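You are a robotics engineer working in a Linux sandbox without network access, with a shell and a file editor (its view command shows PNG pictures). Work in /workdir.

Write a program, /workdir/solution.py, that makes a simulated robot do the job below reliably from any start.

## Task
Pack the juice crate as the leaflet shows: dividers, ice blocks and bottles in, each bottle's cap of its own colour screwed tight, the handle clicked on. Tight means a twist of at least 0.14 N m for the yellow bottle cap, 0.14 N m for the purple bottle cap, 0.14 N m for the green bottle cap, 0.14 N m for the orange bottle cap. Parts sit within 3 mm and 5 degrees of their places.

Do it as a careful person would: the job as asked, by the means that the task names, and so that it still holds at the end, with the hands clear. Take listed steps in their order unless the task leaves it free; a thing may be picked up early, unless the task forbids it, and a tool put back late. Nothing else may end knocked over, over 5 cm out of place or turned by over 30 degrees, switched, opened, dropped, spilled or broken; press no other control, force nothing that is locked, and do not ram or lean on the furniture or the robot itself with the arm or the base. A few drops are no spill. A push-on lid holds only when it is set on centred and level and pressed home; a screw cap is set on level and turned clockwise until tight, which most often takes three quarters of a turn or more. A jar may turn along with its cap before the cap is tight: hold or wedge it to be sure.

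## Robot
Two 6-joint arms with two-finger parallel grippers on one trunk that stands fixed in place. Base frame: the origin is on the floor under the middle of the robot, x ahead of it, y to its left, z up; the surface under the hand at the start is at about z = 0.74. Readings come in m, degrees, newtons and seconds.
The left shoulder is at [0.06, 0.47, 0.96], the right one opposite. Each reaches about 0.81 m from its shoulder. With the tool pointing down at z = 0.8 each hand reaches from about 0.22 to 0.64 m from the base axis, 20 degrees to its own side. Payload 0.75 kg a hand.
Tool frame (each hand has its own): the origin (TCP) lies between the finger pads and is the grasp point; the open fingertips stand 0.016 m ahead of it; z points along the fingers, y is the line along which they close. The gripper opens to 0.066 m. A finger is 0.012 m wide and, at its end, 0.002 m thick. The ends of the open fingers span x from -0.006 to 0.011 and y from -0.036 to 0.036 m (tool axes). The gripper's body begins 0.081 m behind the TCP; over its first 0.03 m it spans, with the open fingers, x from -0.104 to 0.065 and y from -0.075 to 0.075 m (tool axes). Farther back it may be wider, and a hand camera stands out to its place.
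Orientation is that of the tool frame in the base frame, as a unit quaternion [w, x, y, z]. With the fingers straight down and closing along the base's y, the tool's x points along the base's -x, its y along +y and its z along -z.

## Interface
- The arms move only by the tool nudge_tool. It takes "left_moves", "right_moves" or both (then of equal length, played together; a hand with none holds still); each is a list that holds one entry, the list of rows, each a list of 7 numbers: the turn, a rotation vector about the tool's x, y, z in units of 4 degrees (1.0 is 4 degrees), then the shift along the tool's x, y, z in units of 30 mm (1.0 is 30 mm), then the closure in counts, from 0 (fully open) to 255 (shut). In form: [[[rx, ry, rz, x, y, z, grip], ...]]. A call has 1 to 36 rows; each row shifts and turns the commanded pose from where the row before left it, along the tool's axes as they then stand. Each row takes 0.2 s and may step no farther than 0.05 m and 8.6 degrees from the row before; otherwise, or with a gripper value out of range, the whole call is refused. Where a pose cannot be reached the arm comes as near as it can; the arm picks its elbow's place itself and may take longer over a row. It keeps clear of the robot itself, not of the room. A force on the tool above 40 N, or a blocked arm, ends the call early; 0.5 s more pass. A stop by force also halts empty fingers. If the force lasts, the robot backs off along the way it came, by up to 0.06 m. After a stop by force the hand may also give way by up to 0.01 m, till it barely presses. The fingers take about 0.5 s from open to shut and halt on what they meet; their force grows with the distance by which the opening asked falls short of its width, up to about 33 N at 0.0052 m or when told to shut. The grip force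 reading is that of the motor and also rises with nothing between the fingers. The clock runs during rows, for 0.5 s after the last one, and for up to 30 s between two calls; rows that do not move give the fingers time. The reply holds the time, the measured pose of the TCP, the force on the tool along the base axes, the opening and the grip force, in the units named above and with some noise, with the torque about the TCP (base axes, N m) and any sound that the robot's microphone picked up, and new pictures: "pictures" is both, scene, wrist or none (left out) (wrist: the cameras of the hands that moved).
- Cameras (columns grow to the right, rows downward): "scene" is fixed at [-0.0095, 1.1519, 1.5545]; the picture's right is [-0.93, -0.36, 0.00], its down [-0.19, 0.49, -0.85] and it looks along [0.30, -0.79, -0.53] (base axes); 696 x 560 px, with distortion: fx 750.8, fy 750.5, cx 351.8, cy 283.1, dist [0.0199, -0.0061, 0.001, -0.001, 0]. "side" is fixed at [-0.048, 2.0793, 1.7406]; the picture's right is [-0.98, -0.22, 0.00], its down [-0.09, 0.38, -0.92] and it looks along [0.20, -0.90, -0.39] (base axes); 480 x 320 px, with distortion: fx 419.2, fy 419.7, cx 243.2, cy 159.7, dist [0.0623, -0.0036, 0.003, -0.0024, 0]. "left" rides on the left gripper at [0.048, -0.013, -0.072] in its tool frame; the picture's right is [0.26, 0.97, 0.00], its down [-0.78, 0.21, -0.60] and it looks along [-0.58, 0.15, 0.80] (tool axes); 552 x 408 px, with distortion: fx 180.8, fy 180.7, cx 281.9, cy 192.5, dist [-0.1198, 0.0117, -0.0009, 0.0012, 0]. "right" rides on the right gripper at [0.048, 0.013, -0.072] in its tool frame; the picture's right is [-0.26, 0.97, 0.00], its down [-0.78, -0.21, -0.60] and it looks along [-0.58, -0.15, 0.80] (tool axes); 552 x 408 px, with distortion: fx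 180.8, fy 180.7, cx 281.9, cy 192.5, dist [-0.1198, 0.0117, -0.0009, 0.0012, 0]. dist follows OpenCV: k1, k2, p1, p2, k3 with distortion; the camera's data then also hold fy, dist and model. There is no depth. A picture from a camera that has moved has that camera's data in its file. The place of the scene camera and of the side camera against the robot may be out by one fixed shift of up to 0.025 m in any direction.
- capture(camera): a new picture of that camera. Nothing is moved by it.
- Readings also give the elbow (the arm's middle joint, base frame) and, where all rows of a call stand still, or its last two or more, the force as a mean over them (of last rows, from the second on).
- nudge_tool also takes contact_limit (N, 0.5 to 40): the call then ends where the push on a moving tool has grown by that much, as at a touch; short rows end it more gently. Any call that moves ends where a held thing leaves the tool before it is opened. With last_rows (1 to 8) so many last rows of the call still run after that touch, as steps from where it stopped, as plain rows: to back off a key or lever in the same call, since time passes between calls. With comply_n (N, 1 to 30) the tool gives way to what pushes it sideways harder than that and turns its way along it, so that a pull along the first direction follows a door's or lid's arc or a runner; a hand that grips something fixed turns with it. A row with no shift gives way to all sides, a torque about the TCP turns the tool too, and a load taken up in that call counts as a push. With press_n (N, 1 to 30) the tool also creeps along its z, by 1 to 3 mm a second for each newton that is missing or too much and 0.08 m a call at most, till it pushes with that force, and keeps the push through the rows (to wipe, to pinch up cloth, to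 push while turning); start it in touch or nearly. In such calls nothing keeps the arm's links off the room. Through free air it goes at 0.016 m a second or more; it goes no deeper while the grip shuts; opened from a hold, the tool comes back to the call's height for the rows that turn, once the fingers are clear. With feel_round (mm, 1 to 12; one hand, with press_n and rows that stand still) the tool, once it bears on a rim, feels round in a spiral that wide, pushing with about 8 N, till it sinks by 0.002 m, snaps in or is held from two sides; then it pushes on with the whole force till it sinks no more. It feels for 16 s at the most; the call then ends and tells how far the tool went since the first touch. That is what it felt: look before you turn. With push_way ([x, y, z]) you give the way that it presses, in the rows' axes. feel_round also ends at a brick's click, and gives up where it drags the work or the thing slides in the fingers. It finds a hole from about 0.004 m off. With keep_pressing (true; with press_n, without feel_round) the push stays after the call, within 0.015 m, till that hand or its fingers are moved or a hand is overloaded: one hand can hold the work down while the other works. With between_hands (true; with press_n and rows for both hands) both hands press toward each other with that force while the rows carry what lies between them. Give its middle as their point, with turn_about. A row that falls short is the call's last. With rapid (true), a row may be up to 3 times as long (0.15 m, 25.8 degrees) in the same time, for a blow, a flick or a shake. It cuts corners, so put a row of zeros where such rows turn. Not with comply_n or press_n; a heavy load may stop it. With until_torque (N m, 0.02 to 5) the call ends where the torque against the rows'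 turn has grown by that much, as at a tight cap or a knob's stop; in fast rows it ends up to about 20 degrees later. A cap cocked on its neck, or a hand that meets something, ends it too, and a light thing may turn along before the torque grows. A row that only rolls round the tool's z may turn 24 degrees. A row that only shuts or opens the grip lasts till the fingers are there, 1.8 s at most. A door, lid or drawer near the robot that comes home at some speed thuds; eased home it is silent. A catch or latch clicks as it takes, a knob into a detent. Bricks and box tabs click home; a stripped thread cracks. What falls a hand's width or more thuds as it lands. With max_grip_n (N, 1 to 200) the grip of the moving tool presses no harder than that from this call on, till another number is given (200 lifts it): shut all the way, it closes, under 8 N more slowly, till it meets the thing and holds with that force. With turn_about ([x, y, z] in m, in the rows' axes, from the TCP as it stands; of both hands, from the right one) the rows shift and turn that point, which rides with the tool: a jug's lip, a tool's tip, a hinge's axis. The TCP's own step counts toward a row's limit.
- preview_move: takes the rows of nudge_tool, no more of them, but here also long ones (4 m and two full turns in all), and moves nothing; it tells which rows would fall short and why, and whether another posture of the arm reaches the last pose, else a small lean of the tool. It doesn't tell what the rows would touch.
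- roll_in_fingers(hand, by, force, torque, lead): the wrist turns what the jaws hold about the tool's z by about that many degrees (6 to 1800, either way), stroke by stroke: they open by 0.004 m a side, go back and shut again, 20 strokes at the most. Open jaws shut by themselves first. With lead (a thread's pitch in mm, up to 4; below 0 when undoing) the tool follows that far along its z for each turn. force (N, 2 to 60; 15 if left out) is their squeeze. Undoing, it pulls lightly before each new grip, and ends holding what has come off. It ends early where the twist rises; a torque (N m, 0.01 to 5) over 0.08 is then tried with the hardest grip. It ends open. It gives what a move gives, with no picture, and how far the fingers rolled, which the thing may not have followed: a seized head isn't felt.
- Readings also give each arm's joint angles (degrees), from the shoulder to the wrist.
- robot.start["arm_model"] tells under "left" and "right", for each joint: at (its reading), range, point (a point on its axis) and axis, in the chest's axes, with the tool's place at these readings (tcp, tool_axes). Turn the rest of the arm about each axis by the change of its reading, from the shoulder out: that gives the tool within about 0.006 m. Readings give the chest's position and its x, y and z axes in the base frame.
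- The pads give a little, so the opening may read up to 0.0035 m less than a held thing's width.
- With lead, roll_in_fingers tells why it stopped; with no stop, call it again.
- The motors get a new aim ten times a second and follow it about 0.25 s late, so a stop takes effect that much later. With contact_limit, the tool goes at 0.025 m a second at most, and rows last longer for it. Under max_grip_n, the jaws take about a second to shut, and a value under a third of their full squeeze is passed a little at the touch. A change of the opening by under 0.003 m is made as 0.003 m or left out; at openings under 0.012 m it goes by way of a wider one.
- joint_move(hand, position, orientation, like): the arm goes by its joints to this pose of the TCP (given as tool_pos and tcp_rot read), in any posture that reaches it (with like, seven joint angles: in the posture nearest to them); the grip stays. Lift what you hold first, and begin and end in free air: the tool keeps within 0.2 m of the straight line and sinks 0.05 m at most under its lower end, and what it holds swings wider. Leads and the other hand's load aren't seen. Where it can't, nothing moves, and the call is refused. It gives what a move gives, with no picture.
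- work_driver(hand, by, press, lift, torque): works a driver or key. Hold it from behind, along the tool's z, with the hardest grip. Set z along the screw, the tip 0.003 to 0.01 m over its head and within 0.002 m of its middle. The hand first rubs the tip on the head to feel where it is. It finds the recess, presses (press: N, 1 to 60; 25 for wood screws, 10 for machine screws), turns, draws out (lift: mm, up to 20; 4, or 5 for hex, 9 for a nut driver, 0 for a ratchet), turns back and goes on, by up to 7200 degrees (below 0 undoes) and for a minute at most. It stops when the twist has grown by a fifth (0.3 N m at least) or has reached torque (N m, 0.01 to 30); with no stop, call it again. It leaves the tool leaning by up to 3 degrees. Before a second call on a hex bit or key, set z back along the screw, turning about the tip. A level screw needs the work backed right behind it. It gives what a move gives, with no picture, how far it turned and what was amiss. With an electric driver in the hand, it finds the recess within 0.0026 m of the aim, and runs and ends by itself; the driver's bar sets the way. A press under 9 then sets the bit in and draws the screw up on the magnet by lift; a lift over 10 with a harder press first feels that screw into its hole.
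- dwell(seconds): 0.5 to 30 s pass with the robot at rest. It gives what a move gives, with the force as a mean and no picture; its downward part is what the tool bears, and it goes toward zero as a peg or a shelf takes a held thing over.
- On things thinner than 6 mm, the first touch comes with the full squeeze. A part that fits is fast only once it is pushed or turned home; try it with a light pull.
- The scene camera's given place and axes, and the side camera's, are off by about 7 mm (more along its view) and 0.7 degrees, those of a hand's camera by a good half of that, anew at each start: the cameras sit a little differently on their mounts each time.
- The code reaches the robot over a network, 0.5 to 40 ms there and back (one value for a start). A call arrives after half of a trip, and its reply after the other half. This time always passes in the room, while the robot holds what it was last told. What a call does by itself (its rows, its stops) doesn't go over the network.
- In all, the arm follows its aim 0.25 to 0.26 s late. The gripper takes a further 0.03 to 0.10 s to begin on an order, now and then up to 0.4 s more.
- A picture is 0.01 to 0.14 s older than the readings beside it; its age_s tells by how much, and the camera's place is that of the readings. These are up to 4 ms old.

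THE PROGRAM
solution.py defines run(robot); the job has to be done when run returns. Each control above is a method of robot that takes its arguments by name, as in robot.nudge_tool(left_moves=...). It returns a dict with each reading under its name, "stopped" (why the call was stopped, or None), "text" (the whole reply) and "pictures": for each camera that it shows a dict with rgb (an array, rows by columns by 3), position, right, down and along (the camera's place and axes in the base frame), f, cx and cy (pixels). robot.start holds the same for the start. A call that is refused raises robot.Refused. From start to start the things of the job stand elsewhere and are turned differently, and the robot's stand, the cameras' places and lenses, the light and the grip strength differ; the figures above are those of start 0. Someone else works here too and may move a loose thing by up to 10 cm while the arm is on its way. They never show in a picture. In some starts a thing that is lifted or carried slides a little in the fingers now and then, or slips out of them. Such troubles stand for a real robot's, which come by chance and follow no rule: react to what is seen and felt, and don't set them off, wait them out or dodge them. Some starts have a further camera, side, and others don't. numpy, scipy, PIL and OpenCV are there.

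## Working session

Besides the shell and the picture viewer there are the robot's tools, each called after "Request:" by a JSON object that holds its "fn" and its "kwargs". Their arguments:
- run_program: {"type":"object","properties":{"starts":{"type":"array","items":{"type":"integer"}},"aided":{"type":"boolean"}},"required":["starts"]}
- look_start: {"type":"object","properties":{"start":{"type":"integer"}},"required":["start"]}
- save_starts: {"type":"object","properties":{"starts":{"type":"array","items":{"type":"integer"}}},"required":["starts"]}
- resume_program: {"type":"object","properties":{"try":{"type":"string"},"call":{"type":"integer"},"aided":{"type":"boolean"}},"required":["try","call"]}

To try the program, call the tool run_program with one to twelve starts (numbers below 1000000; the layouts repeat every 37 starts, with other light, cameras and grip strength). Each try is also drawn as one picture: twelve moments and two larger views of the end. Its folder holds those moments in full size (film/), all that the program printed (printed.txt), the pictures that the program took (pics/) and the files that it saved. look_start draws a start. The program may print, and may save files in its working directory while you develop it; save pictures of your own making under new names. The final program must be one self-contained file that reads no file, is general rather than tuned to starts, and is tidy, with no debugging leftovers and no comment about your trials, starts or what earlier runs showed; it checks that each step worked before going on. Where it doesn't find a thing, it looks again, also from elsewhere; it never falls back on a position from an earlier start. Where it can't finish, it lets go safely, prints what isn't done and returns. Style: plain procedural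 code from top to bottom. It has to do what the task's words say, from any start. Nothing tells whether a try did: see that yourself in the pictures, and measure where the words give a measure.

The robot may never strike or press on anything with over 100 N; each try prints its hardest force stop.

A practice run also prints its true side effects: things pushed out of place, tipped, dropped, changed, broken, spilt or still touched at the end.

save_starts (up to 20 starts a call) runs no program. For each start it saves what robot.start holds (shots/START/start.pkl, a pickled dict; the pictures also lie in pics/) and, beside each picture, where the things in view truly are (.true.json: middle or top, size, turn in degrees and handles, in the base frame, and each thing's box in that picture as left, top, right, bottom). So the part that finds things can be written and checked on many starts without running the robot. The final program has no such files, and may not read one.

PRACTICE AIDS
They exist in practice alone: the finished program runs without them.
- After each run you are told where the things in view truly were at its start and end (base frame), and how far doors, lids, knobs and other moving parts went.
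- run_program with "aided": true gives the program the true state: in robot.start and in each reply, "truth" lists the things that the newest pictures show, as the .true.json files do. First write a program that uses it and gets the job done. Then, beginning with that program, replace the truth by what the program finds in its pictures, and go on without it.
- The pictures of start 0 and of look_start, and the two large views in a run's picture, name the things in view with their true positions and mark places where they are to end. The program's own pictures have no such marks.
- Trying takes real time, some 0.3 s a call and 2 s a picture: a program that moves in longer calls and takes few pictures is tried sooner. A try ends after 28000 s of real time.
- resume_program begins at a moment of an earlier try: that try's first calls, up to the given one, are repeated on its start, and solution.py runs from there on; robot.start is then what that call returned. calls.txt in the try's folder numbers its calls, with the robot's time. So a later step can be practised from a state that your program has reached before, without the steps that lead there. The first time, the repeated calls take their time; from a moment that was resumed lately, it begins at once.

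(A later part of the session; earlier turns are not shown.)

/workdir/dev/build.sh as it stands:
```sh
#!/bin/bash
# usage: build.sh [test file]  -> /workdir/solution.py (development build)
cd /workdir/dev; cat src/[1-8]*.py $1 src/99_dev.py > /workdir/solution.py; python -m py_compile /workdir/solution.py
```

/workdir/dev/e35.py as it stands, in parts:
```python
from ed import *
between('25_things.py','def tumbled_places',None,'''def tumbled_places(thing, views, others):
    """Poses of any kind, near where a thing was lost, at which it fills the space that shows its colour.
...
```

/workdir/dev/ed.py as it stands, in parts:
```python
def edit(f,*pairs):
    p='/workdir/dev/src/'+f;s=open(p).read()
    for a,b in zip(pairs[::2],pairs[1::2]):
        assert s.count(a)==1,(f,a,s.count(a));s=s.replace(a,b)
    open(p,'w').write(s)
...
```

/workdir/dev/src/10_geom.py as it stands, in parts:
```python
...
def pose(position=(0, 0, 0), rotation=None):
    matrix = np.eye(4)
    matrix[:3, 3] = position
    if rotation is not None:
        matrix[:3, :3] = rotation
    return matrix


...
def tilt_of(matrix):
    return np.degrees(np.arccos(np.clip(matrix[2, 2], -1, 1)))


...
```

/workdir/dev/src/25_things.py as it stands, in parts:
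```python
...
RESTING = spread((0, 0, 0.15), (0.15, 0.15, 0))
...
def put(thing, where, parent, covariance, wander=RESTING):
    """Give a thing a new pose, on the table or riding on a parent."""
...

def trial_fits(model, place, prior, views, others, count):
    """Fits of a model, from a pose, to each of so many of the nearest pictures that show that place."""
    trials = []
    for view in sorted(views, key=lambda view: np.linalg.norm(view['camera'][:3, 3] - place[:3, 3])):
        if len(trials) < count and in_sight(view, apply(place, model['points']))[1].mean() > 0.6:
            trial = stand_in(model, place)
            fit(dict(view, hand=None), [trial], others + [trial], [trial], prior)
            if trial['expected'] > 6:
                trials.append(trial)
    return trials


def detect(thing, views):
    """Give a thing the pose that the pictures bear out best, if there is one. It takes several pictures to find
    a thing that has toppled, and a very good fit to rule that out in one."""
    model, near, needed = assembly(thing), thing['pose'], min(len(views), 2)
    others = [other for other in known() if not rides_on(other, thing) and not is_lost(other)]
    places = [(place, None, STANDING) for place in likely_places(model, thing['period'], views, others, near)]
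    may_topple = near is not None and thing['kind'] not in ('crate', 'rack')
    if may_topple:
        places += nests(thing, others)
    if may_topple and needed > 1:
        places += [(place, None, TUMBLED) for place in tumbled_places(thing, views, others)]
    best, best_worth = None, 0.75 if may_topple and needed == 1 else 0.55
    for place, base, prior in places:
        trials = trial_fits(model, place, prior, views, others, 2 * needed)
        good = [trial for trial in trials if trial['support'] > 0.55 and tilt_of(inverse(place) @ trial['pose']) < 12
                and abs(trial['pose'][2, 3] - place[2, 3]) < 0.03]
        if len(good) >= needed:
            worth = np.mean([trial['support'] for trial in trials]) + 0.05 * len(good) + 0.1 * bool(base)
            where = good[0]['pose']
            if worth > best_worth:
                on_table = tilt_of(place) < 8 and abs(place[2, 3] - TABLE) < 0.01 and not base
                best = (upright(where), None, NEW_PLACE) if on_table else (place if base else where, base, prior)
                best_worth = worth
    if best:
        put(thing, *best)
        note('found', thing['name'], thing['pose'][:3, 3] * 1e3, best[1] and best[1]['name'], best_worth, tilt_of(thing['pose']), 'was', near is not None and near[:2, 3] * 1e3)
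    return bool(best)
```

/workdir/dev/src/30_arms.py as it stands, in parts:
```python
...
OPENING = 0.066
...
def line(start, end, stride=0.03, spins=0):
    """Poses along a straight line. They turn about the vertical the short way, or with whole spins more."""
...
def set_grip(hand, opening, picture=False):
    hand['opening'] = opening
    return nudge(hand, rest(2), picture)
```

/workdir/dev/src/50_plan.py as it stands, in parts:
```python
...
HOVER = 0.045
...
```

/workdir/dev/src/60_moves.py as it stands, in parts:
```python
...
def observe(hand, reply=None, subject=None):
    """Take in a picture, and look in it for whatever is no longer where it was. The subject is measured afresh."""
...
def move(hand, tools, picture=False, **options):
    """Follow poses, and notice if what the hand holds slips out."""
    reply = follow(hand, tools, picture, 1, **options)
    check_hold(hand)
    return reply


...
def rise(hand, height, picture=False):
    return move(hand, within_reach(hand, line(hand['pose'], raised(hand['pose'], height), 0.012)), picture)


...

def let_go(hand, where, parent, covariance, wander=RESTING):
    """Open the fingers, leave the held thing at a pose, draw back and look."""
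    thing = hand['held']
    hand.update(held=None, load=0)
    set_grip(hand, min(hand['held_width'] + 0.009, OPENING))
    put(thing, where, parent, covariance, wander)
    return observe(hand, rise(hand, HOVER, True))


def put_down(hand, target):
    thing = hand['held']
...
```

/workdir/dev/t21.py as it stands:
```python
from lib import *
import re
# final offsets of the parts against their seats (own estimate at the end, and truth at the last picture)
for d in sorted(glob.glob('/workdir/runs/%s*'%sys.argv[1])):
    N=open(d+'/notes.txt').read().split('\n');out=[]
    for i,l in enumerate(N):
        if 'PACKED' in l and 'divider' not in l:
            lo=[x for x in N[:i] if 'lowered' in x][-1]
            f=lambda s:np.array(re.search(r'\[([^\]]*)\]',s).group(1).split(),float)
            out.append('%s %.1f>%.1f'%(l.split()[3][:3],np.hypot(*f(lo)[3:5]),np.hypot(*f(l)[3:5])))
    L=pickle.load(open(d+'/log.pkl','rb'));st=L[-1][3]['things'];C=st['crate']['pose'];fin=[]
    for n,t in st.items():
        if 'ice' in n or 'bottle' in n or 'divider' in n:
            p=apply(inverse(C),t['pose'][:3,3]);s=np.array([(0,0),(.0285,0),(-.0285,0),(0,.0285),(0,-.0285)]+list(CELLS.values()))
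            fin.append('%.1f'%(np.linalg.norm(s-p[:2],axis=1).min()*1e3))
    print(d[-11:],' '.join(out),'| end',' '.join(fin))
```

```bash
cd /workdir/dev; cat ed.py; cat sm.sh; python - <<'E'
import re
p='src/60_moves.py'; s=open(p).read()
old='''def let_go(hand, where, parent, covariance, wander=RESTING):
    """Open the fingers, leave the held thing at a pose, draw back and look."""
    thing = hand['held']
    hand.update(held=None, load=0)
    set_grip(hand, min(hand['held_width'] + 0.009, OPENING))
    put(thing, where, parent, covariance, wander)
    return observe(hand, rise(hand, HOVER, True))
'''
new='''def let_go(hand, where, parent, covariance, wander=RESTING):
    """Open the fingers, leave the held thing at a pose, draw back and look."""
    thing = hand['held']
    hand.update(held=None, load=0)
    set_grip(hand, min(hand['held_width'] + 0.009, OPENING))
    put(thing, where, parent, covariance, wander)
    if thing['kind'] == 'handle' and not parent and tilt_of(hand['pose']) < 150:
        move(hand, line(hand['pose'], hand['pose'] @ pose((0, 0, -HOVER)), 0.012))
    return observe(hand, rise(hand, HOVER, True))
'''
assert old in s; open(p,'w').write(s.replace(old,new))
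E
grep -n "" ../runs/019_start12/notes.txt | cut -c1-170 | head -70
```

```text
def edit(f,*pairs):
    p='/workdir/dev/src/'+f;s=open(p).read()
    for a,b in zip(pairs[::2],pairs[1::2]):
        assert s.count(a)==1,(f,a,s.count(a));s=s.replace(a,b)
    open(p,'w').write(s)
def between(f,a,b,new):
    p='/workdir/dev/src/'+f;s=open(p).read();i=s.index(a);j=s.index(b,i) if b else len(s)
    open(p,'w').write(s[:i]+new+s[j:])
#!/bin/bash
# summary of a batch: sm.sh 015
for d in /workdir/runs/$1*; do echo "== $(basename $d) $(grep -c lowered $d/notes.txt) lowerings"; grep -E "SLID|TROUBLE|gone|was \[|SLIPPED|rechecked|watch|HANDLE|return rack${2:+|$2}" $d/notes.txt | cut -c1-130 | head -${3:-30}; done
1:6 17s found crate [477.5 22.8 740.0] None 0.997 0 was False
2:6 17s found rack [557.5 295.8 740.0] None 0.759 1.21e-06 was False
3:6 17s found first ice block [392.8 292.7 740.0] None 1.03 0 was False
4:6 17s found purple bottle [367.1 -204.6 740.0] None 1.03 0 was False
5:6 17s found handle [481.5 418.2 740.0] None 0.969 0 was False
6:6 17s found yellow bottle [534.1 -224.7 740.0] None 1.05 0 was False
7:6 17s found second ice block [302.5 357.1 740.0] None 1.02 0 was False
8:12 42s found orange bottle [439.5 -416.6 740.0] None 1.02 0 was False
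9:12 42s found green bottle [722.6 -286.6 740.0] None 0.996 0 was False
10:12 42s found green cap [429.2 231.3 740.0] None 1.09 0 was False
11:12 42s found yellow cap [295.6 186.8 740.0] None 1.17 0 was False
12:12 42s found purple cap [585.8 42.3 740.0] None 1.12 0 was False
13:12 42s found orange cap [346.0 22.5 740.0] None 1.15 0 was False
14:13 50s reach first ice block left support 0.986 55.5 off 0.0549 0.515
15:16 54s down [0.14 -0.16 -0.80]
16:17 55s grip 46.5 [0.06 -0.44 -0.60]
17:18 57s lifted 0.929 44.5 [-0.17 -0.20 0.31 0.21 -0.24 -0.24]
18:22 66s TOPPLED first ice block
19:23 74s gone [('green cap', '0.00 0.00 24')]
20:24 78s found first ice block [403.4 280.8 740.0] None 1.02 0 was [419.4 338.5]
21:24 78s found green cap [388.4 195.0 740.0] None 0.982 0 was [428.8 230.9]
22:24 78s FALLEN first ice block 0
23:24 78s STOOD first ice block 0.961 0
24:25 83s reach yellow bottle right support 0.847 29.1 off 0.956 1.68
25:28 87s down [-0.14 0.01 0.70]
26:29 88s grip 31.4 [-0.1 0.2 1.2]
27:30 90s lifted 0.88 16.5 [-0.0 -0.7 -0.5 1.3 0.3 0.9]
28:34 98s TOPPLED yellow bottle
29:42 127s gone [('first ice block', '0.11 0.38 67')]
30:46 140s found first ice block [403.5 280.4 740.0] None 1.04 0 was [405.0 277.4]
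31:47 144s found yellow bottle [395.9 -178.2 794.6] None 0.978 109 was [463.3 -273.0]
32:47 144s FALLEN yellow bottle 109
33:47 144s aside yellow bottle right 4.82 [0.36 -0.30] []
34:49 156s turn rechecked yellow bottle 172
35:49 156s reach yellow bottle right support 0.704 42.7 off 104 157
36:49 156s TROUBLE the yellow bottle is not where it was
37:50 158s FALLEN yellow bottle 92.8
38:50 158s aside yellow bottle right 9.27 [0.45 -0.26] ['purple bottle']
39:50 158s aside purple bottle right 2.29 [0.33 -0.38] []
40:51 164s reach purple bottle right support 0.802 55.9 off 0.159 0.561
41:54 168s down [0.95 -0.07 0.03]
42:55 169s grip 31.4 [0.95 -0.27 0.23]
43:56 171s lifted 0.961 20.2 [0.1 -0.1 0.3 1.3 0.1 0.2]
44:58 177s put down purple bottle [-0.4 2.6 -0.6] 0.287
45:60 181s aside yellow bottle right 3.75 [0.45 -0.26] []
46:61 186s reach yellow bottle right support 0.972 74.9 off 1.21 2.41
47:64 191s down [0.58 -0.20 -0.05]
48:65 192s grip 47.5 [0.1 -1.3 -0.1]
49:66 194s lifted 0.913 51.5 [-0.74 0.66 0.99 0.23 -0.71 -0.13]
50:68 204s put down yellow bottle [-1.0 0.0 0.5] 0.186
51:70 207s STOOD yellow bottle 0.919 0
52:72 214s reach handle left support 0.958 190 off 1.31 0.0997
53:75 218s down [0.5 -1.2 1.4]
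54:79 222s grip 21.1 [0.52 0.05 0.53]
55:80 224s lifted 0.993 145 [0.6 0.5 0.2 1.5 1.2 0.2]
56:84 234s TOPPLED handle
57:90 253s gone [('first ice block', '0.04 0.42 68')]
58:97 279s found handle [430.1 453.7 747.9] None 1.11 78.4 was [449.7 428.1]
59:97 279s FALLEN handle 78.4
60:97 279s aside handle left 12.9 [0.47 0.42] []
61:99 290s reach handle left support 0.952 105 off 5.21 2.66
62:102 295s down [0.2 -2.5 3.1]
63:104 297s grip 18.8 [-0.74 -0.68 -0.28]
64:105 298s lifted 0.802 76 [1.7 0.8 0.1 -0.8 2.1 1.5]
65:106 304s gone [('green cap', '0.00 0.00 17')]
66:107 307s put down handle [0.74 0.78 0.98] 0.623
67:109 310s gone [('yellow bottle', '0.00 0.00 14'), ('handle', '0.05 0.27 45')]
68:109 310s STOOD handle 0.0481 0
```

```bash
cd /workdir/dev; cat vw.py; python vw.py 019_start12 1.3 2 24 46
```

```text
from lib import *
# usage: vw.py run scale cols call[:x0,y0,x1,y1] ...
L=load(sys.argv[1]);ims=[]
for a in sys.argv[4:]:
    raw=a.endswith('r');a=a.rstrip('r');i,*c=a.split(':');ims.append(draw(view_at(L,int(i),match=not raw),float(sys.argv[2]),c and list(map(int,c[0].split(',')))))
sheet(ims,int(sys.argv[3]))
```

View /workdir/v/a.png

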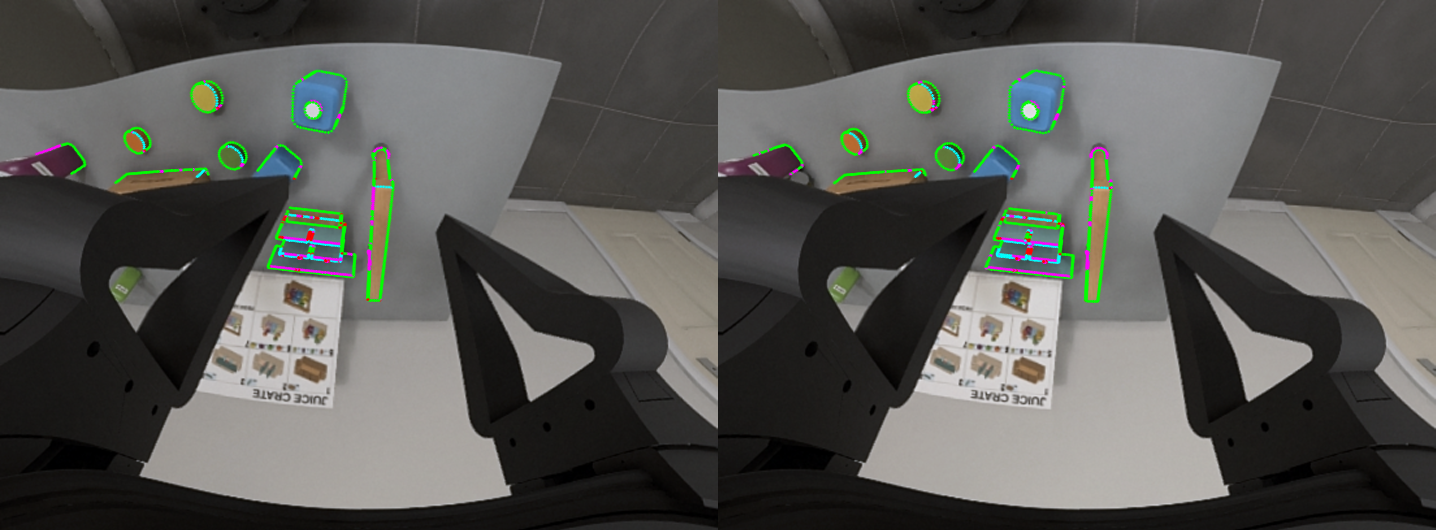

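```bash
cd /workdir/dev; python - <<'E'
from ed import *
edit('25_things.py','''def trial_fits(model, place, prior, views, others, count):
    """Fits of a model, from a pose, to each of so many of the nearest pictures that show that place."""
''','''def trial_fits(model, place, prior, views, others, count, share):
    """Fits of a model, from a pose, to each of so many of the nearest pictures that show a share of it."""
''','''[1].mean() > 0.6:
            trial''','''[1].mean() > share:
            trial''','''    best, best_worth = None, 0.75 if may_topple and needed == 1 else 0.55
''','''    best, (best_worth, share) = None, (0.75, 0.9) if may_topple and needed == 1 else (0.55, 0.6)
''','''others, 2 * needed)''','''others, 2 * needed, share)''','''a thing that has toppled, and a very good fit to rule that out in one.''','''a thing that has toppled, and a full view and a very good fit to rule that out in one.''')
E
./build.sh
```

```text
(no output)
```

Request:
{"fn": "run_program", "kwargs": {"starts": [5,11,15,16,0,18,19], "aided": true}}

```text
start 5: the program ran to its end; ended at 1304 s after 528 calls; force stops 0; side effects: none; picture: runs/020_start5/film.png
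truly, at the start (base frame, m): juice crate middle [0.57, -0.009, 0.78], turned 104.0 degrees; short divider middle [0.485, 0.259, 0.775], turned -107.0 degrees; short divider middle [0.525, 0.247, 0.775], turned -107.0 degrees; long divider middle [0.566, 0.235, 0.775], turned -107.0 degrees; ice block middle [0.408, -0.015, 0.792], turned -155.0 degrees; ice block middle [0.334, 0.329, 0.792], turned 116.0 degrees; lemon juice bottle middle [0.408, -0.434, 0.8], turned 130.0 degrees; beetroot juice bottle middle [0.359, -0.303, 0.8], turned 65.0 degrees; apple juice bottle middle [0.503, -0.349, 0.8], turned 6.0 degrees; carrot juice bottle middle [0.55, -0.18, 0.8], turned 102.0 degrees; yellow bottle cap middle [0.278, 0.062, 0.748], turned -97.0 degrees; purple bottle cap middle [0.424, -0.221, 0.748], turned -23.0 degrees; green bottle cap middle [0.358, -0.166, 0.748], turned 80.0 degrees; orange bottle cap middle [0.414, 0.124, 0.748], turned -138.0 degrees; carrying handle middle [0.57, 0.459, 0.804], turned -34.0 degrees; divider rack middle [0.525, 0.247, 0.751], turned -107.0 degrees
truly, at the end (base frame, m): juice crate middle [0.31, 0.011, 0.78], turned 53.0 degrees; short divider middle [0.327, 0.033, 0.777], turned -37.0 degrees; short divider middle [0.294, -0.011, 0.777], turned -37.0 degrees; long divider middle [0.31, 0.012, 0.777], turned -127.0 degrees; ice block middle [0.289, 0.027, 0.8], turned 143.0 degrees; ice block middle [0.334, -0.005, 0.8], turned 143.0 degrees; lemon juice bottle middle [0.321, 0.073, 0.808], turned -127.0 degrees; beetroot juice bottle middle [0.253, -0.014, 0.808], turned 143.0 degrees; apple juice bottle middle [0.367, 0.039, 0.808], turned 53.0 degrees; carrot juice bottle middle [0.299, -0.052, 0.808],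 turned 53.0 degrees; yellow bottle cap middle [0.321, 0.073, 0.863], turned 88.0 degrees; purple bottle cap middle [0.253, -0.014, 0.863], turned 36.0 degrees; green bottle cap middle [0.367, 0.039, 0.863], turned -13.0 degrees; orange bottle cap middle [0.299, -0.052, 0.863], turned 97.0 degrees; carrying handle middle [0.31, 0.011, 0.87], turned -127.0 degrees; divider rack middle [0.523, 0.247, 0.751], turned -106.0 degrees
calls 530 wall 1470

start 11: the program ran to its end; ended at 1317 s after 499 calls; force stops 0; side effects: none; picture: runs/020_start11/film.png
truly, at the start (base frame, m): juice crate middle [0.49, 0.018, 0.78], turned -88.0 degrees; short divider middle [0.524, 0.331, 0.775], turned -113.0 degrees; short divider middle [0.563, 0.315, 0.775], turned -113.0 degrees; long divider middle [0.602, 0.299, 0.775], turned -113.0 degrees; ice block middle [0.371, 0.209, 0.792], turned 122.0 degrees; ice block middle [0.367, 0.315, 0.792], turned -18.0 degrees; lemon juice bottle middle [0.593, -0.387, 0.8], turned -165.0 degrees; beetroot juice bottle middle [0.622, 0.011, 0.8], turned -170.0 degrees; apple juice bottle middle [0.739, -0.22, 0.8], turned 153.0 degrees; carrot juice bottle middle [0.442, -0.176, 0.8], turned 73.0 degrees; yellow bottle cap middle [0.542, -0.16, 0.748], turned -103.0 degrees; purple bottle cap middle [0.349, -0.14, 0.748], turned 177.0 degrees; green bottle cap middle [0.616, 0.108, 0.748], turned 161.0 degrees; orange bottle cap middle [0.484, -0.403, 0.748], turned 163.0 degrees; carrying handle middle [0.519, 0.478, 0.804], turned -14.0 degrees; divider rack middle [0.563, 0.315, 0.751], turned -113.0 degrees
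truly, at the end (base frame, m): juice crate middle [0.348, 0.022, 0.78], turned -131.0 degrees; short divider middle [0.366, 0.043, 0.777], turned 139.0 degrees; short divider middle [0.33, 0.001, 0.777], turned 139.0 degrees; long divider middle [0.347, 0.022, 0.777], turned 49.0 degrees; ice block middle [0.37, 0.003, 0.8], turned 140.0 degrees; ice block middle [0.327, 0.041, 0.8], turned -131.0 degrees; lemon juice bottle middle [0.362, 0.082, 0.808], turned -131.0 degrees; beetroot juice bottle middle [0.289, 0.0, 0.808], turned -130.0 degrees; apple juice bottle middle [0.406, 0.046, 0.808], turned 139.0 degrees; carrot juice bottle middle [0.332, -0.039, 0.808], turned 45.0 degrees; yellow bottle cap middle [0.362, 0.082, 0.863], turned -72.0 degrees; purple bottle cap middle [0.289, 0.0, 0.863], turned -71.0 degrees; green bottle cap middle [0.406, 0.046, 0.863], turned 97.0 degrees; orange bottle cap middle [0.332, -0.039, 0.863], turned -164.0 degrees; carrying handle middle [0.348, 0.022, 0.87], turned -131.0 degrees; divider rack middle [0.556, 0.318, 0.751], turned -113.0 degrees
calls 501 wall 1449

start 15: the program ran to its end; ended at 1270 s after 468 calls; force stops 0; side effects: none; picture: runs/020_start15/film.png
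truly, at the start (base frame, m): juice crate middle [0.41, -0.062, 0.78], turned -101.0 degrees; short divider middle [0.518, 0.181, 0.775], turned -86.0 degrees; short divider middle [0.56, 0.184, 0.775], turned -86.0 degrees; long divider middle [0.602, 0.187, 0.775], turned -86.0 degrees; ice block middle [0.565, -0.023, 0.792], turned -146.0 degrees; ice block middle [0.302, 0.235, 0.792], turned 70.0 degrees; lemon juice bottle middle [0.529, -0.26, 0.8], turned 24.0 degrees; beetroot juice bottle middle [0.361, -0.303, 0.8], turned -68.0 degrees; apple juice bottle middle [0.467, -0.596, 0.8], turned 175.0 degrees; carrot juice bottle middle [0.552, -0.127, 0.8], turned 4.0 degrees; yellow bottle cap middle [0.285, -0.425, 0.748], turned -3.0 degrees; purple bottle cap middle [0.516, -0.369, 0.748], turned -91.0 degrees; green bottle cap middle [0.251, 0.021, 0.748], turned 37.0 degrees; orange bottle cap middle [0.24, -0.278, 0.748], turned -131.0 degrees; carrying handle middle [0.437, 0.351, 0.804], turned 18.0 degrees; divider rack middle [0.56, 0.184, 0.751], turned -86.0 degrees
truly, at the end (base frame, m): juice crate middle [0.339, 0.015, 0.78], turned -124.0 degrees; short divider middle [0.354, 0.038, 0.777], turned -34.0 degrees; short divider middle [0.323, -0.008, 0.777], turned -34.0 degrees; long divider middle [0.339, 0.015, 0.777], turned -124.0 degrees; ice block middle [0.362, 0.0, 0.8], turned -124.0 degrees; ice block middle [0.316, 0.029, 0.8], turned 56.0 degrees; lemon juice bottle middle [0.332, -0.048, 0.808], turned 56.0 degrees; beetroot juice bottle middle [0.393, 0.045, 0.808], turned -124.0 degrees; apple juice bottle middle [0.284, -0.014, 0.808], turned -123.0 degrees; carrot juice bottle middle [0.346, 0.078, 0.808], turned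 -32.0 degrees; yellow bottle cap middle [0.332, -0.048, 0.863], turned -32.0 degrees; purple bottle cap middle [0.393, 0.045, 0.863], turned -156.0 degrees; green bottle cap middle [0.284, -0.014, 0.863], turned -82.0 degrees; orange bottle cap middle [0.346, 0.078, 0.863], turned 113.0 degrees; carrying handle middle [0.339, 0.015, 0.87], turned -124.0 degrees
calls 470 wall 1350

start 16: the program ran to its end; ended at 1301 s after 523 calls; force stops 0; side effects: none; picture: runs/020_start16/film.png
truly, at the start (base frame, m): juice crate middle [0.564, -0.091, 0.78], turned -89.0 degrees; short divider middle [0.456, 0.183, 0.775], turned -57.0 degrees; short divider middle [0.491, 0.206, 0.775], turned -57.0 degrees; long divider middle [0.526, 0.229, 0.775], turned -57.0 degrees; ice block middle [0.428, -0.065, 0.792], turned 48.0 degrees; ice block middle [0.344, 0.045, 0.792], turned -15.0 degrees; lemon juice bottle middle [0.469, -0.478, 0.8], turned 96.0 degrees; beetroot juice bottle middle [0.681, -0.062, 0.8], turned 123.0 degrees; apple juice bottle middle [0.673, -0.297, 0.8], turned -63.0 degrees; carrot juice bottle middle [0.484, -0.336, 0.8], turned -41.0 degrees; yellow bottle cap middle [0.379, -0.442, 0.748], turned 72.0 degrees; purple bottle cap middle [0.597, -0.289, 0.748], turned 152.0 degrees; green bottle cap middle [0.46, 0.079, 0.748], turned 175.0 degrees; orange bottle cap middle [0.362, -0.167, 0.748], turned -111.0 degrees; carrying handle middle [0.484, 0.371, 0.804], turned 19.0 degrees; divider rack middle [0.491, 0.206, 0.751], turned -57.0 degrees
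truly, at the end (base frame, m): juice crate middle [0.376, 0.011, 0.78], turned -97.0 degrees; short divider middle [0.38, 0.038, 0.777], turned -7.0 degrees; short divider middle [0.373, -0.017, 0.777], turned -7.0 degrees; long divider middle [0.376, 0.011, 0.777], turned -97.0 degrees; ice block middle [0.405, 0.007, 0.8], turned -7.0 degrees; ice block middle [0.348, 0.016, 0.8], turned 83.0 degrees; lemon juice bottle middle [0.355, 0.07, 0.808], turned 172.0 degrees; beetroot juice bottle middle [0.34, -0.042, 0.808], turned 83.0 degrees; apple juice bottle middle [0.412, 0.065, 0.808], turned -7.0 degrees; carrot juice bottle middle [0.398, -0.05, 0.808], turned -7.0 degrees; yellow bottle cap middle [0.355, 0.07, 0.863], turned 43.0 degrees; purple bottle cap middle [0.34, -0.042, 0.863], turned -92.0 degrees; green bottle cap middle [0.412, 0.065, 0.863], turned 84.0 degrees; orange bottle cap middle [0.398, -0.05, 0.863], turned -174.0 degrees; carrying handle middle [0.376, 0.011, 0.87], turned -97.0 degrees; divider rack middle [0.491, 0.206, 0.751], turned -57.0 degrees
calls 525 wall 1409

start 0: the program ran to its end; ended at 1294 s after 505 calls; force stops 0; side effects: none; picture: runs/020_start0/film.png
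truly, at the start (base frame, m): juice crate middle [0.516, -0.005, 0.78], turned -179.0 degrees; short divider middle [0.463, 0.234, 0.775], turned -105.0 degrees; short divider middle [0.504, 0.223, 0.775], turned -105.0 degrees; long divider middle [0.544, 0.211, 0.775], turned -105.0 degrees; ice block middle [0.533, 0.524, 0.792], turned -147.0 degrees; ice block middle [0.309, 0.42, 0.792], turned 22.0 degrees; lemon juice bottle middle [0.514, -0.182, 0.8], turned 7.0 degrees; beetroot juice bottle middle [0.403, -0.352, 0.8], turned -16.0 degrees; apple juice bottle middle [0.591, -0.408, 0.8], turned -127.0 degrees; carrot juice bottle middle [0.33, -0.298, 0.8], turned -168.0 degrees; yellow bottle cap middle [0.319, -0.062, 0.748], turned 84.0 degrees; purple bottle cap middle [0.399, -0.191, 0.748], turned 66.0 degrees; green bottle cap middle [0.359, 0.22, 0.748], turned -174.0 degrees; orange bottle cap middle [0.479, -0.404, 0.748], turned 169.0 degrees; carrying handle middle [0.566, 0.362, 0.804], turned -7.0 degrees; divider rack middle [0.504, 0.223, 0.751], turned -105.0 degrees
truly, at the end (base frame, m): juice crate middle [0.352, 0.003, 0.78], turned -109.0 degrees; short divider middle [0.361, 0.029, 0.777], turned -19.0 degrees; short divider middle [0.343, -0.024, 0.777], turned -19.0 degrees; long divider middle [0.353, 0.002, 0.777], turned -109.0 degrees; ice block middle [0.326, 0.013, 0.8], turned 161.0 degrees; ice block middle [0.38, -0.008, 0.8], turned 71.0 degrees; lemon juice bottle middle [0.361, -0.059, 0.808], turned -19.0 degrees; beetroot juice bottle middle [0.397, 0.049, 0.808], turned 71.0 degrees; apple juice bottle middle [0.305, -0.041, 0.808], turned -109.0 degrees; carrot juice bottle middle [0.343, 0.064, 0.808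], turned -110.0 degrees; yellow bottle cap middle [0.361, -0.059, 0.863], turned 130.0 degrees; purple bottle cap middle [0.397, 0.049, 0.863], turned -10.0 degrees; green bottle cap middle [0.305, -0.041, 0.863], turned 52.0 degrees; orange bottle cap middle [0.343, 0.064, 0.863], turned 127.0 degrees; carrying handle middle [0.352, 0.003, 0.87], turned -109.0 degrees; divider rack middle [0.499, 0.224, 0.751], turned -105.0 degrees
calls 507 wall 1481

start 18: the program ran to its end; ended at 1278 s after 484 calls; force stops 0; side effects: none; picture: runs/020_start18/film.png
truly, at the start (base frame, m): juice crate middle [0.525, 0.029, 0.78], turned -156.0 degrees; short divider middle [0.52, 0.303, 0.775], turned -113.0 degrees; short divider middle [0.559, 0.287, 0.775], turned -113.0 degrees; long divider middle [0.598, 0.271, 0.775], turned -113.0 degrees; ice block middle [0.337, 0.021, 0.792], turned 32.0 degrees; ice block middle [0.353, 0.306, 0.792], turned -43.0 degrees; lemon juice bottle middle [0.445, -0.146, 0.8], turned 123.0 degrees; beetroot juice bottle middle [0.693, -0.213, 0.8], turned 157.0 degrees; apple juice bottle middle [0.599, -0.233, 0.8], turned -5.0 degrees; carrot juice bottle middle [0.316, -0.089, 0.8], turned 82.0 degrees; yellow bottle cap middle [0.356, -0.304, 0.748], turned -23.0 degrees; purple bottle cap middle [0.352, -0.212, 0.748], turned 124.0 degrees; green bottle cap middle [0.396, 0.234, 0.748], turned 179.0 degrees; orange bottle cap middle [0.388, -0.462, 0.748], turned 125.0 degrees; carrying handle middle [0.499, 0.415, 0.804], turned -7.0 degrees; divider rack middle [0.559, 0.287, 0.751], turned -113.0 degrees
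truly, at the end (base frame, m): juice crate middle [0.338, 0.003, 0.78], turned -109.0 degrees; short divider middle [0.347, 0.029, 0.777], turned 161.0 degrees; short divider middle [0.329, -0.024, 0.777], turned 162.0 degrees; long divider middle [0.339, 0.002, 0.777], turned 71.0 degrees; ice block middle [0.366, -0.005, 0.8], turned 72.0 degrees; ice block middle [0.313, 0.012, 0.8], turned 72.0 degrees; lemon juice bottle middle [0.348, -0.061, 0.808], turned 72.0 degrees; beetroot juice bottle middle [0.384, 0.049, 0.808], turned 161.0 degrees; apple juice bottle middle [0.293, -0.041, 0.808], turned -19.0 degrees; carrot juice bottle middle [0.33, 0.065, 0.808], turned 159.0 degrees; yellow bottle cap middle [0.348, -0.061, 0.863], turned -139.0 degrees; purple bottle cap middle [0.384, 0.049, 0.863], turned -160.0 degrees; green bottle cap middle [0.293, -0.041, 0.863], turned -137.0 degrees; orange bottle cap middle [0.33, 0.065, 0.863], turned 80.0 degrees; carrying handle middle [0.338, 0.003, 0.87], turned -108.0 degrees; divider rack middle [0.556, 0.288, 0.751], turned -113.0 degrees
calls 486 wall 1377

start 19: the program ran to its end; ended at 879 s after 367 calls; force stops 0; side effects: none; picture: runs/020_start19/film.png
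truly, at the start (base frame, m): juice crate middle [0.497, 0.021, 0.78], turned -95.0 degrees; short divider middle [0.453, 0.291, 0.775], turned -85.0 degrees; short divider middle [0.495, 0.295, 0.775], turned -85.0 degrees; long divider middle [0.537, 0.298, 0.775], turned -85.0 degrees; ice block middle [0.335, 0.248, 0.792], turned 40.0 degrees; ice block middle [0.363, 0.134, 0.792], turned 43.0 degrees; lemon juice bottle middle [0.537, -0.247, 0.8], turned 16.0 degrees; beetroot juice bottle middle [0.483, -0.163, 0.8], turned 51.0 degrees; apple juice bottle middle [0.556, -0.37, 0.8], turned -93.0 degrees; carrot juice bottle middle [0.396, -0.302, 0.8], turned 53.0 degrees; yellow bottle cap middle [0.58, -0.155, 0.748], turned 171.0 degrees; purple bottle cap middle [0.652, -0.059, 0.748], turned -93.0 degrees; green bottle cap middle [0.36, -0.063, 0.748], turned 45.0 degrees; orange bottle cap middle [0.361, -0.202, 0.748], turned 100.0 degrees; carrying handle middle [0.554, 0.467, 0.804], turned 5.0 degrees; divider rack middle [0.495, 0.295, 0.751], turned -85.0 degrees
truly, at the end (base frame, m): juice crate middle [0.366, 0.013, 0.78], turned -110.0 degrees; short divider middle [0.375, 0.04, 0.777], turned -20.0 degrees; short divider middle [0.356, -0.013, 0.777], turned -20.0 degrees; long divider middle [0.365, 0.013, 0.777], turned -110.0 degrees; ice block middle [0.34, 0.022, 0.8], turned 159.0 degrees; ice block middle [0.393, 0.004, 0.8], turned -20.0 degrees; lemon juice bottle middle [0.373, -0.05, 0.808], turned 70.0 degrees; beetroot juice bottle middle [0.413, 0.058, 0.808], turned -20.0 degrees; apple juice bottle middle [0.319, -0.028, 0.808], turned -110.0 degrees; carrot juice bottle middle [0.359, 0.076, 0.808], turned -19.0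 degrees; yellow bottle cap middle [0.373, -0.05, 0.863], turned -174.0 degrees; purple bottle cap middle [0.469, -0.273, 0.748], turned -93.0 degrees; green bottle cap middle [0.319, -0.028, 0.863], turned 91.0 degrees; orange bottle cap middle [0.361, -0.202, 0.748], turned 100.0 degrees; carrying handle middle [0.554, 0.467, 0.804], turned 5.0 degrees; divider rack middle [0.492, 0.295, 0.751], turned -85.0 degrees
Stopped, as the right arm finds no way. Not done: screw the purple cap tight, screw the orange cap tight, click the handle on.
calls 369 wall 1005
```

```bash
cd /workdir/dev; ./sm.sh 020 "" 14; python t21.py 020; tail -22 ../runs/020_start19/notes.txt | cut -c1-160
```

```text
== 020_start0 27 lowerings
154 337s turn rechecked purple bottle 4.37
422 1073s watch 4.51 [297.5 211.8 972.7] [0.23 -0.88 -0.42]
484 1248s watch 4.54 [411.9 -133.4 910.2] [-0.64 0.64 -0.42]
503 1284s HANDLE True [0.01 0.03 -0.04 -0.01 0.07 0.52] 0.932
== 020_start11 24 lowerings
23 65s SLIPPED purple cap [437.6 -306.2 762.1]
23 65s TROUBLE the purple cap has slipped out
26 71s found purple cap [412.4 -264.5 740.0] None 0.958 0 was [437.0 -305.0]
125 272s gone [('green bottle', '0.41 0.81 38')]
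125 272s TROUBLE the green bottle is not where it was
126 276s found green bottle [746.3 -225.0 740.0] None 0.934 0 was [741.8 -222.7]
152 332s SLID yellow bottle 0.249 0.513 [-0.1 -0.5 0.0 0.9 -0.2 -4.9]
160 357s gone [('purple bottle', '0.37 0.81 31')]
160 357s TROUBLE the purple bottle is not where it was
162 364s found purple bottle [618.2 11.8 740.0] None 0.756 0 was [624.0 12.2]
163 368s turn rechecked purple bottle 3.44
183 402s SLID purple bottle 0.291 0.553 [-0.2 1.0 -0.0 -2.8 -0.5 0.1]
234 545s gone [('crate', '0.14 0.48 140')]
234 545s found crate [342.5 19.0 740.0] None 0.825 0 was [352.8 9.6]
== 020_start15 20 lowerings
167 369s SLID purple bottle 0.516 0.619 [-2.5 0.7 -0.0 -1.2 -4.2 -0.9]
333 878s gone [('crate', '0.34 0.92 141')]
333 878s found crate [344.8 10.8 740.0] None 0.7 0 was [351.5 2.9]
437 1218s watch 3.82 [373.0 -99.6 897.5] [-0.64 0.64 -0.42]
465 1258s HANDLE True [-0.15 0.15 -0.07 -0.01 0.02 0.43] 0.844
== 020_start16 23 lowerings
66 170s SLID first short divider 0.202 0.644 [-0.0 9.2 0.1 -7.8 -0.1 -6.2]
82 199s SLID second short divider 0.317 0.64 [-0.0 5.1 0.0 -4.0 -0.0 -3.7]
190 419s TROUBLE the right arm was stopped on its way
209 465s SLID purple bottle 0.387 0.522 [2.2 7.8 -0.0 -14.3 4.0 1.9]
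304 711s SLID yellow cap 0.567 0.736 [4.9 -0.0 -0.0 0.0 0.2 -0.6]
310 719s SLID yellow cap 0.378 0.75 [-3.9 0.0 0.0 -0.0 1.0 -0.6]
320 730s watch 5.27 [309.8 215.3 972.9] [0.23 -0.88 -0.42]
492 1246s SLID handle 0.38 0.758 [-0.0 -0.4 0.0 3.0 -0.1 -5.0]
492 1246s watch 5.41 [447.4 -127.1 910.2] [-0.64 0.64 -0.42]
521 1290s HANDLE True [-0.21 -0.10 0.08 0.01 0.15 -0.12] 0.89
== 020_start18 19 lowerings
120 270s SLIPPED second ice block [499.5 -267.2 933.6]
120 270s TROUBLE the second ice block has slipped out
122 274s found second ice block [486.7 -299.0 740.0] None 0.961 0 was [499.4 -268.2]
205 455s SLID green cap 0.574 0.671 [-1.8 1.1 0.0 0.0 0.0 -0.1]
269 633s SLID yellow cap 0.742 0.827 [1.6 -1.6 0.0 0.2 0.2 -0.2]
449 1221s watch 4.55 [401.6 -133.2 910.2] [-0.64 0.64 -0.42]
482 1268s HANDLE True [-0.04 -0.12 -0.01 0.02 0.14 0.10] 0.953
== 020_start19 15 lowerings
22 62s SLIPPED second ice block [372.7 148.8 931.5]
22 62s TROUBLE the second ice block has slipped out
25 68s found second ice block [362.7 135.6 740.0] None 0.9 0 was [370.1 151.3]
26 73s gone [('yellow bottle', '0.29 0.27 12')]
81 188s found yellow bottle [539.8 -249.1 740.0] None 0.917 0 was [538.4 -249.6]
91 210s SLID second short divider 0.358 0.666 [-0.0 4.0 0.0 -3.5 -0.2 -2.9]
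121 266s SLIPPED first ice block [393.0 185.7 922.7]
121 266s TROUBLE the first ice block has slipped out
123 269s found first ice block [382.4 203.6 740.0] None 0.974 0 was [394.2 188.5]
147 315s SLIPPED second ice block [364.3 344.0 863.2]
147 315s TROUBLE the second ice block has slipped out
150 320s found second ice block [362.1 367.3 740.0] None 0.982 0 was [362.2 346.0]
245 510s SLID green cap 0.607 0.706 [1.3 -2.2 -0.0 0.3 0.1 -0.5]
360 866s SLID purple cap 0.431 0.785 [6.3 -3.6 0.0 -0.4 -0.5 2.4]
== 020_start5 19 lowerings
22 65s SLIPPED first ice block [384.0 57.5 880.3]
22 65s TROUBLE the first ice block has slipped out
25 70s found first ice block [399.0 15.8 740.0] None 0.975 0 was [384.2 57.1]
35 91s SLID first ice block 0.245 0.641 [-0.6 0.0 -0.0 -0.1 -1.0 -5.0]
174 370s SLIPPED yellow bottle [411.7 -435.2 896.6]
174 370s TROUBLE the yellow bottle has slipped out
179 382s found yellow bottle [410.7 -434.8 740.0] None 0.998 0 was [412.1 -435.7]
187 394s SLIPPED yellow bottle [416.1 -406.4 953.0]
187 394s TROUBLE the yellow bottle has slipped out
191 404s found yellow bottle [405.2 -438.4 740.0] None 0.984 8.54e-07 was [415.6 -406.6]
224 464s watch 5.2 [385.1 52.0 932.1] [-0.58 -0.58 -0.57]
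248 509s SLID orange bottle 0.243 0.659 [0.3 -0.5 0.0 0.5 0.3 -3.3]
359 843s gone [('crate', '0.13 0.51 164')]
359 843s found crate [322.3 9.7 740.0] None 0.93 1.21e-06 was [337.9 11.9]
/020_start0 fir 0.7>0.9 sec 1.4>1.7 gre 2.7>2.6 yel 1.7>1.4 pur 3.4>3.5 ora 3.4>2.8 | end 0.7 0.9 0.5 1.2 1.1 1.2 1.7 0.9 2.0
020_start11 fir 1.3>1.2 sec 0.8>0.5 gre 1.9>1.3 yel 2.1>2.9 pur 1.7>1.7 ora 1.4>0.7 | end 0.4 1.0 0.5 0.9 1.5 0.6 1.5 2.2 1.1
020_start15 fir 1.3>1.0 sec 1.2>1.1 gre 3.2>2.4 yel 1.3>0.8 pur 2.5>0.7 ora 2.8>2.3 | end 0.0 0.9 0.7 1.8 1.4 2.2 0.7 2.1 0.9
020_start16 fir 0.7>1.0 sec 1.1>0.8 gre 2.3>2.3 yel 1.9>2.2 pur 3.0>2.6 ora 2.2>1.3 | end 1.0 0.7 0.2 1.7 0.2 0.5 0.8 2.0 1.1
020_start18 fir 0.8>0.8 sec 1.4>1.6 gre 1.6>1.2 yel 0.7>0.6 pur 2.6>2.2 ora 3.2>2.6 | end 0.4 0.7 0.6 1.4 2.2 1.2 1.5 0.8 0.4
020_start19 fir 0.4>0.5 sec 0.9>1.3 gre 1.2>0.6 yel 2.0>1.7 pur 3.2>2.6 ora 1.0>0.9 | end 0.3 0.7 0.5 1.0 1.5 0.6 0.4 2.3 0.5
/020_start5 fir 0.7>0.9 sec 1.5>1.2 gre 3.0>2.4 yel 2.7>1.9 pur 2.8>1.0 ora 1.3>0.8 | end 0.8 1.3 0.5 1.8 1.5 0.5 1.0 2.1 0.9
352 849s square yellow bottle [0.03 -0.01 -0.00 0.34 -0.02 -0.02] 0.977
352 849s STEP screw the purple cap tight
352 849s plan purple cap ('right', np.float64(5.4), 45, [])
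352 849s aside purple cap right 10.5 [0.47 -0.27] []
353 853s reach purple cap right support 0.914 35 off 1.03 0.22
356 857s down [-3.2 0.2 -0.8]
358 860s grip 38.1 [-0.21 0.80 0.57]
359 861s lifted 0.666 13.8 [-4.1 2.5 -0.0 -0.3 -0.6 -1.7]
360 866s SLID purple cap 0.431 0.785 [6.3 -3.6 0.0 -0.4 -0.5 2.4]
361 868s put down purple cap [2.9 0.9 5.8] 0.92
363 871s plan purple cap ('right', np.float64(1.4), 30, [])
363 871s TROUBLE the right arm finds no way
364 873s plan purple cap ('right', np.float64(1.4), 30, [])
364 873s TROUBLE the right arm finds no way
365 874s plan purple cap ('right', np.float64(1.4), 30, [])
365 874s TROUBLE the right arm finds no way
365 874s plan purple cap ('right', np.float64(1.4), 30, [])
365 874s TROUBLE the right arm finds no way
365 874s plan purple cap ('right', np.float64(1.4), 30, [])
365 874s TROUBLE the right arm finds no way
365 874s plan purple cap ('right', np.float64(1.4), 30, [])
365 874s TROUBLE the right arm finds no way
```

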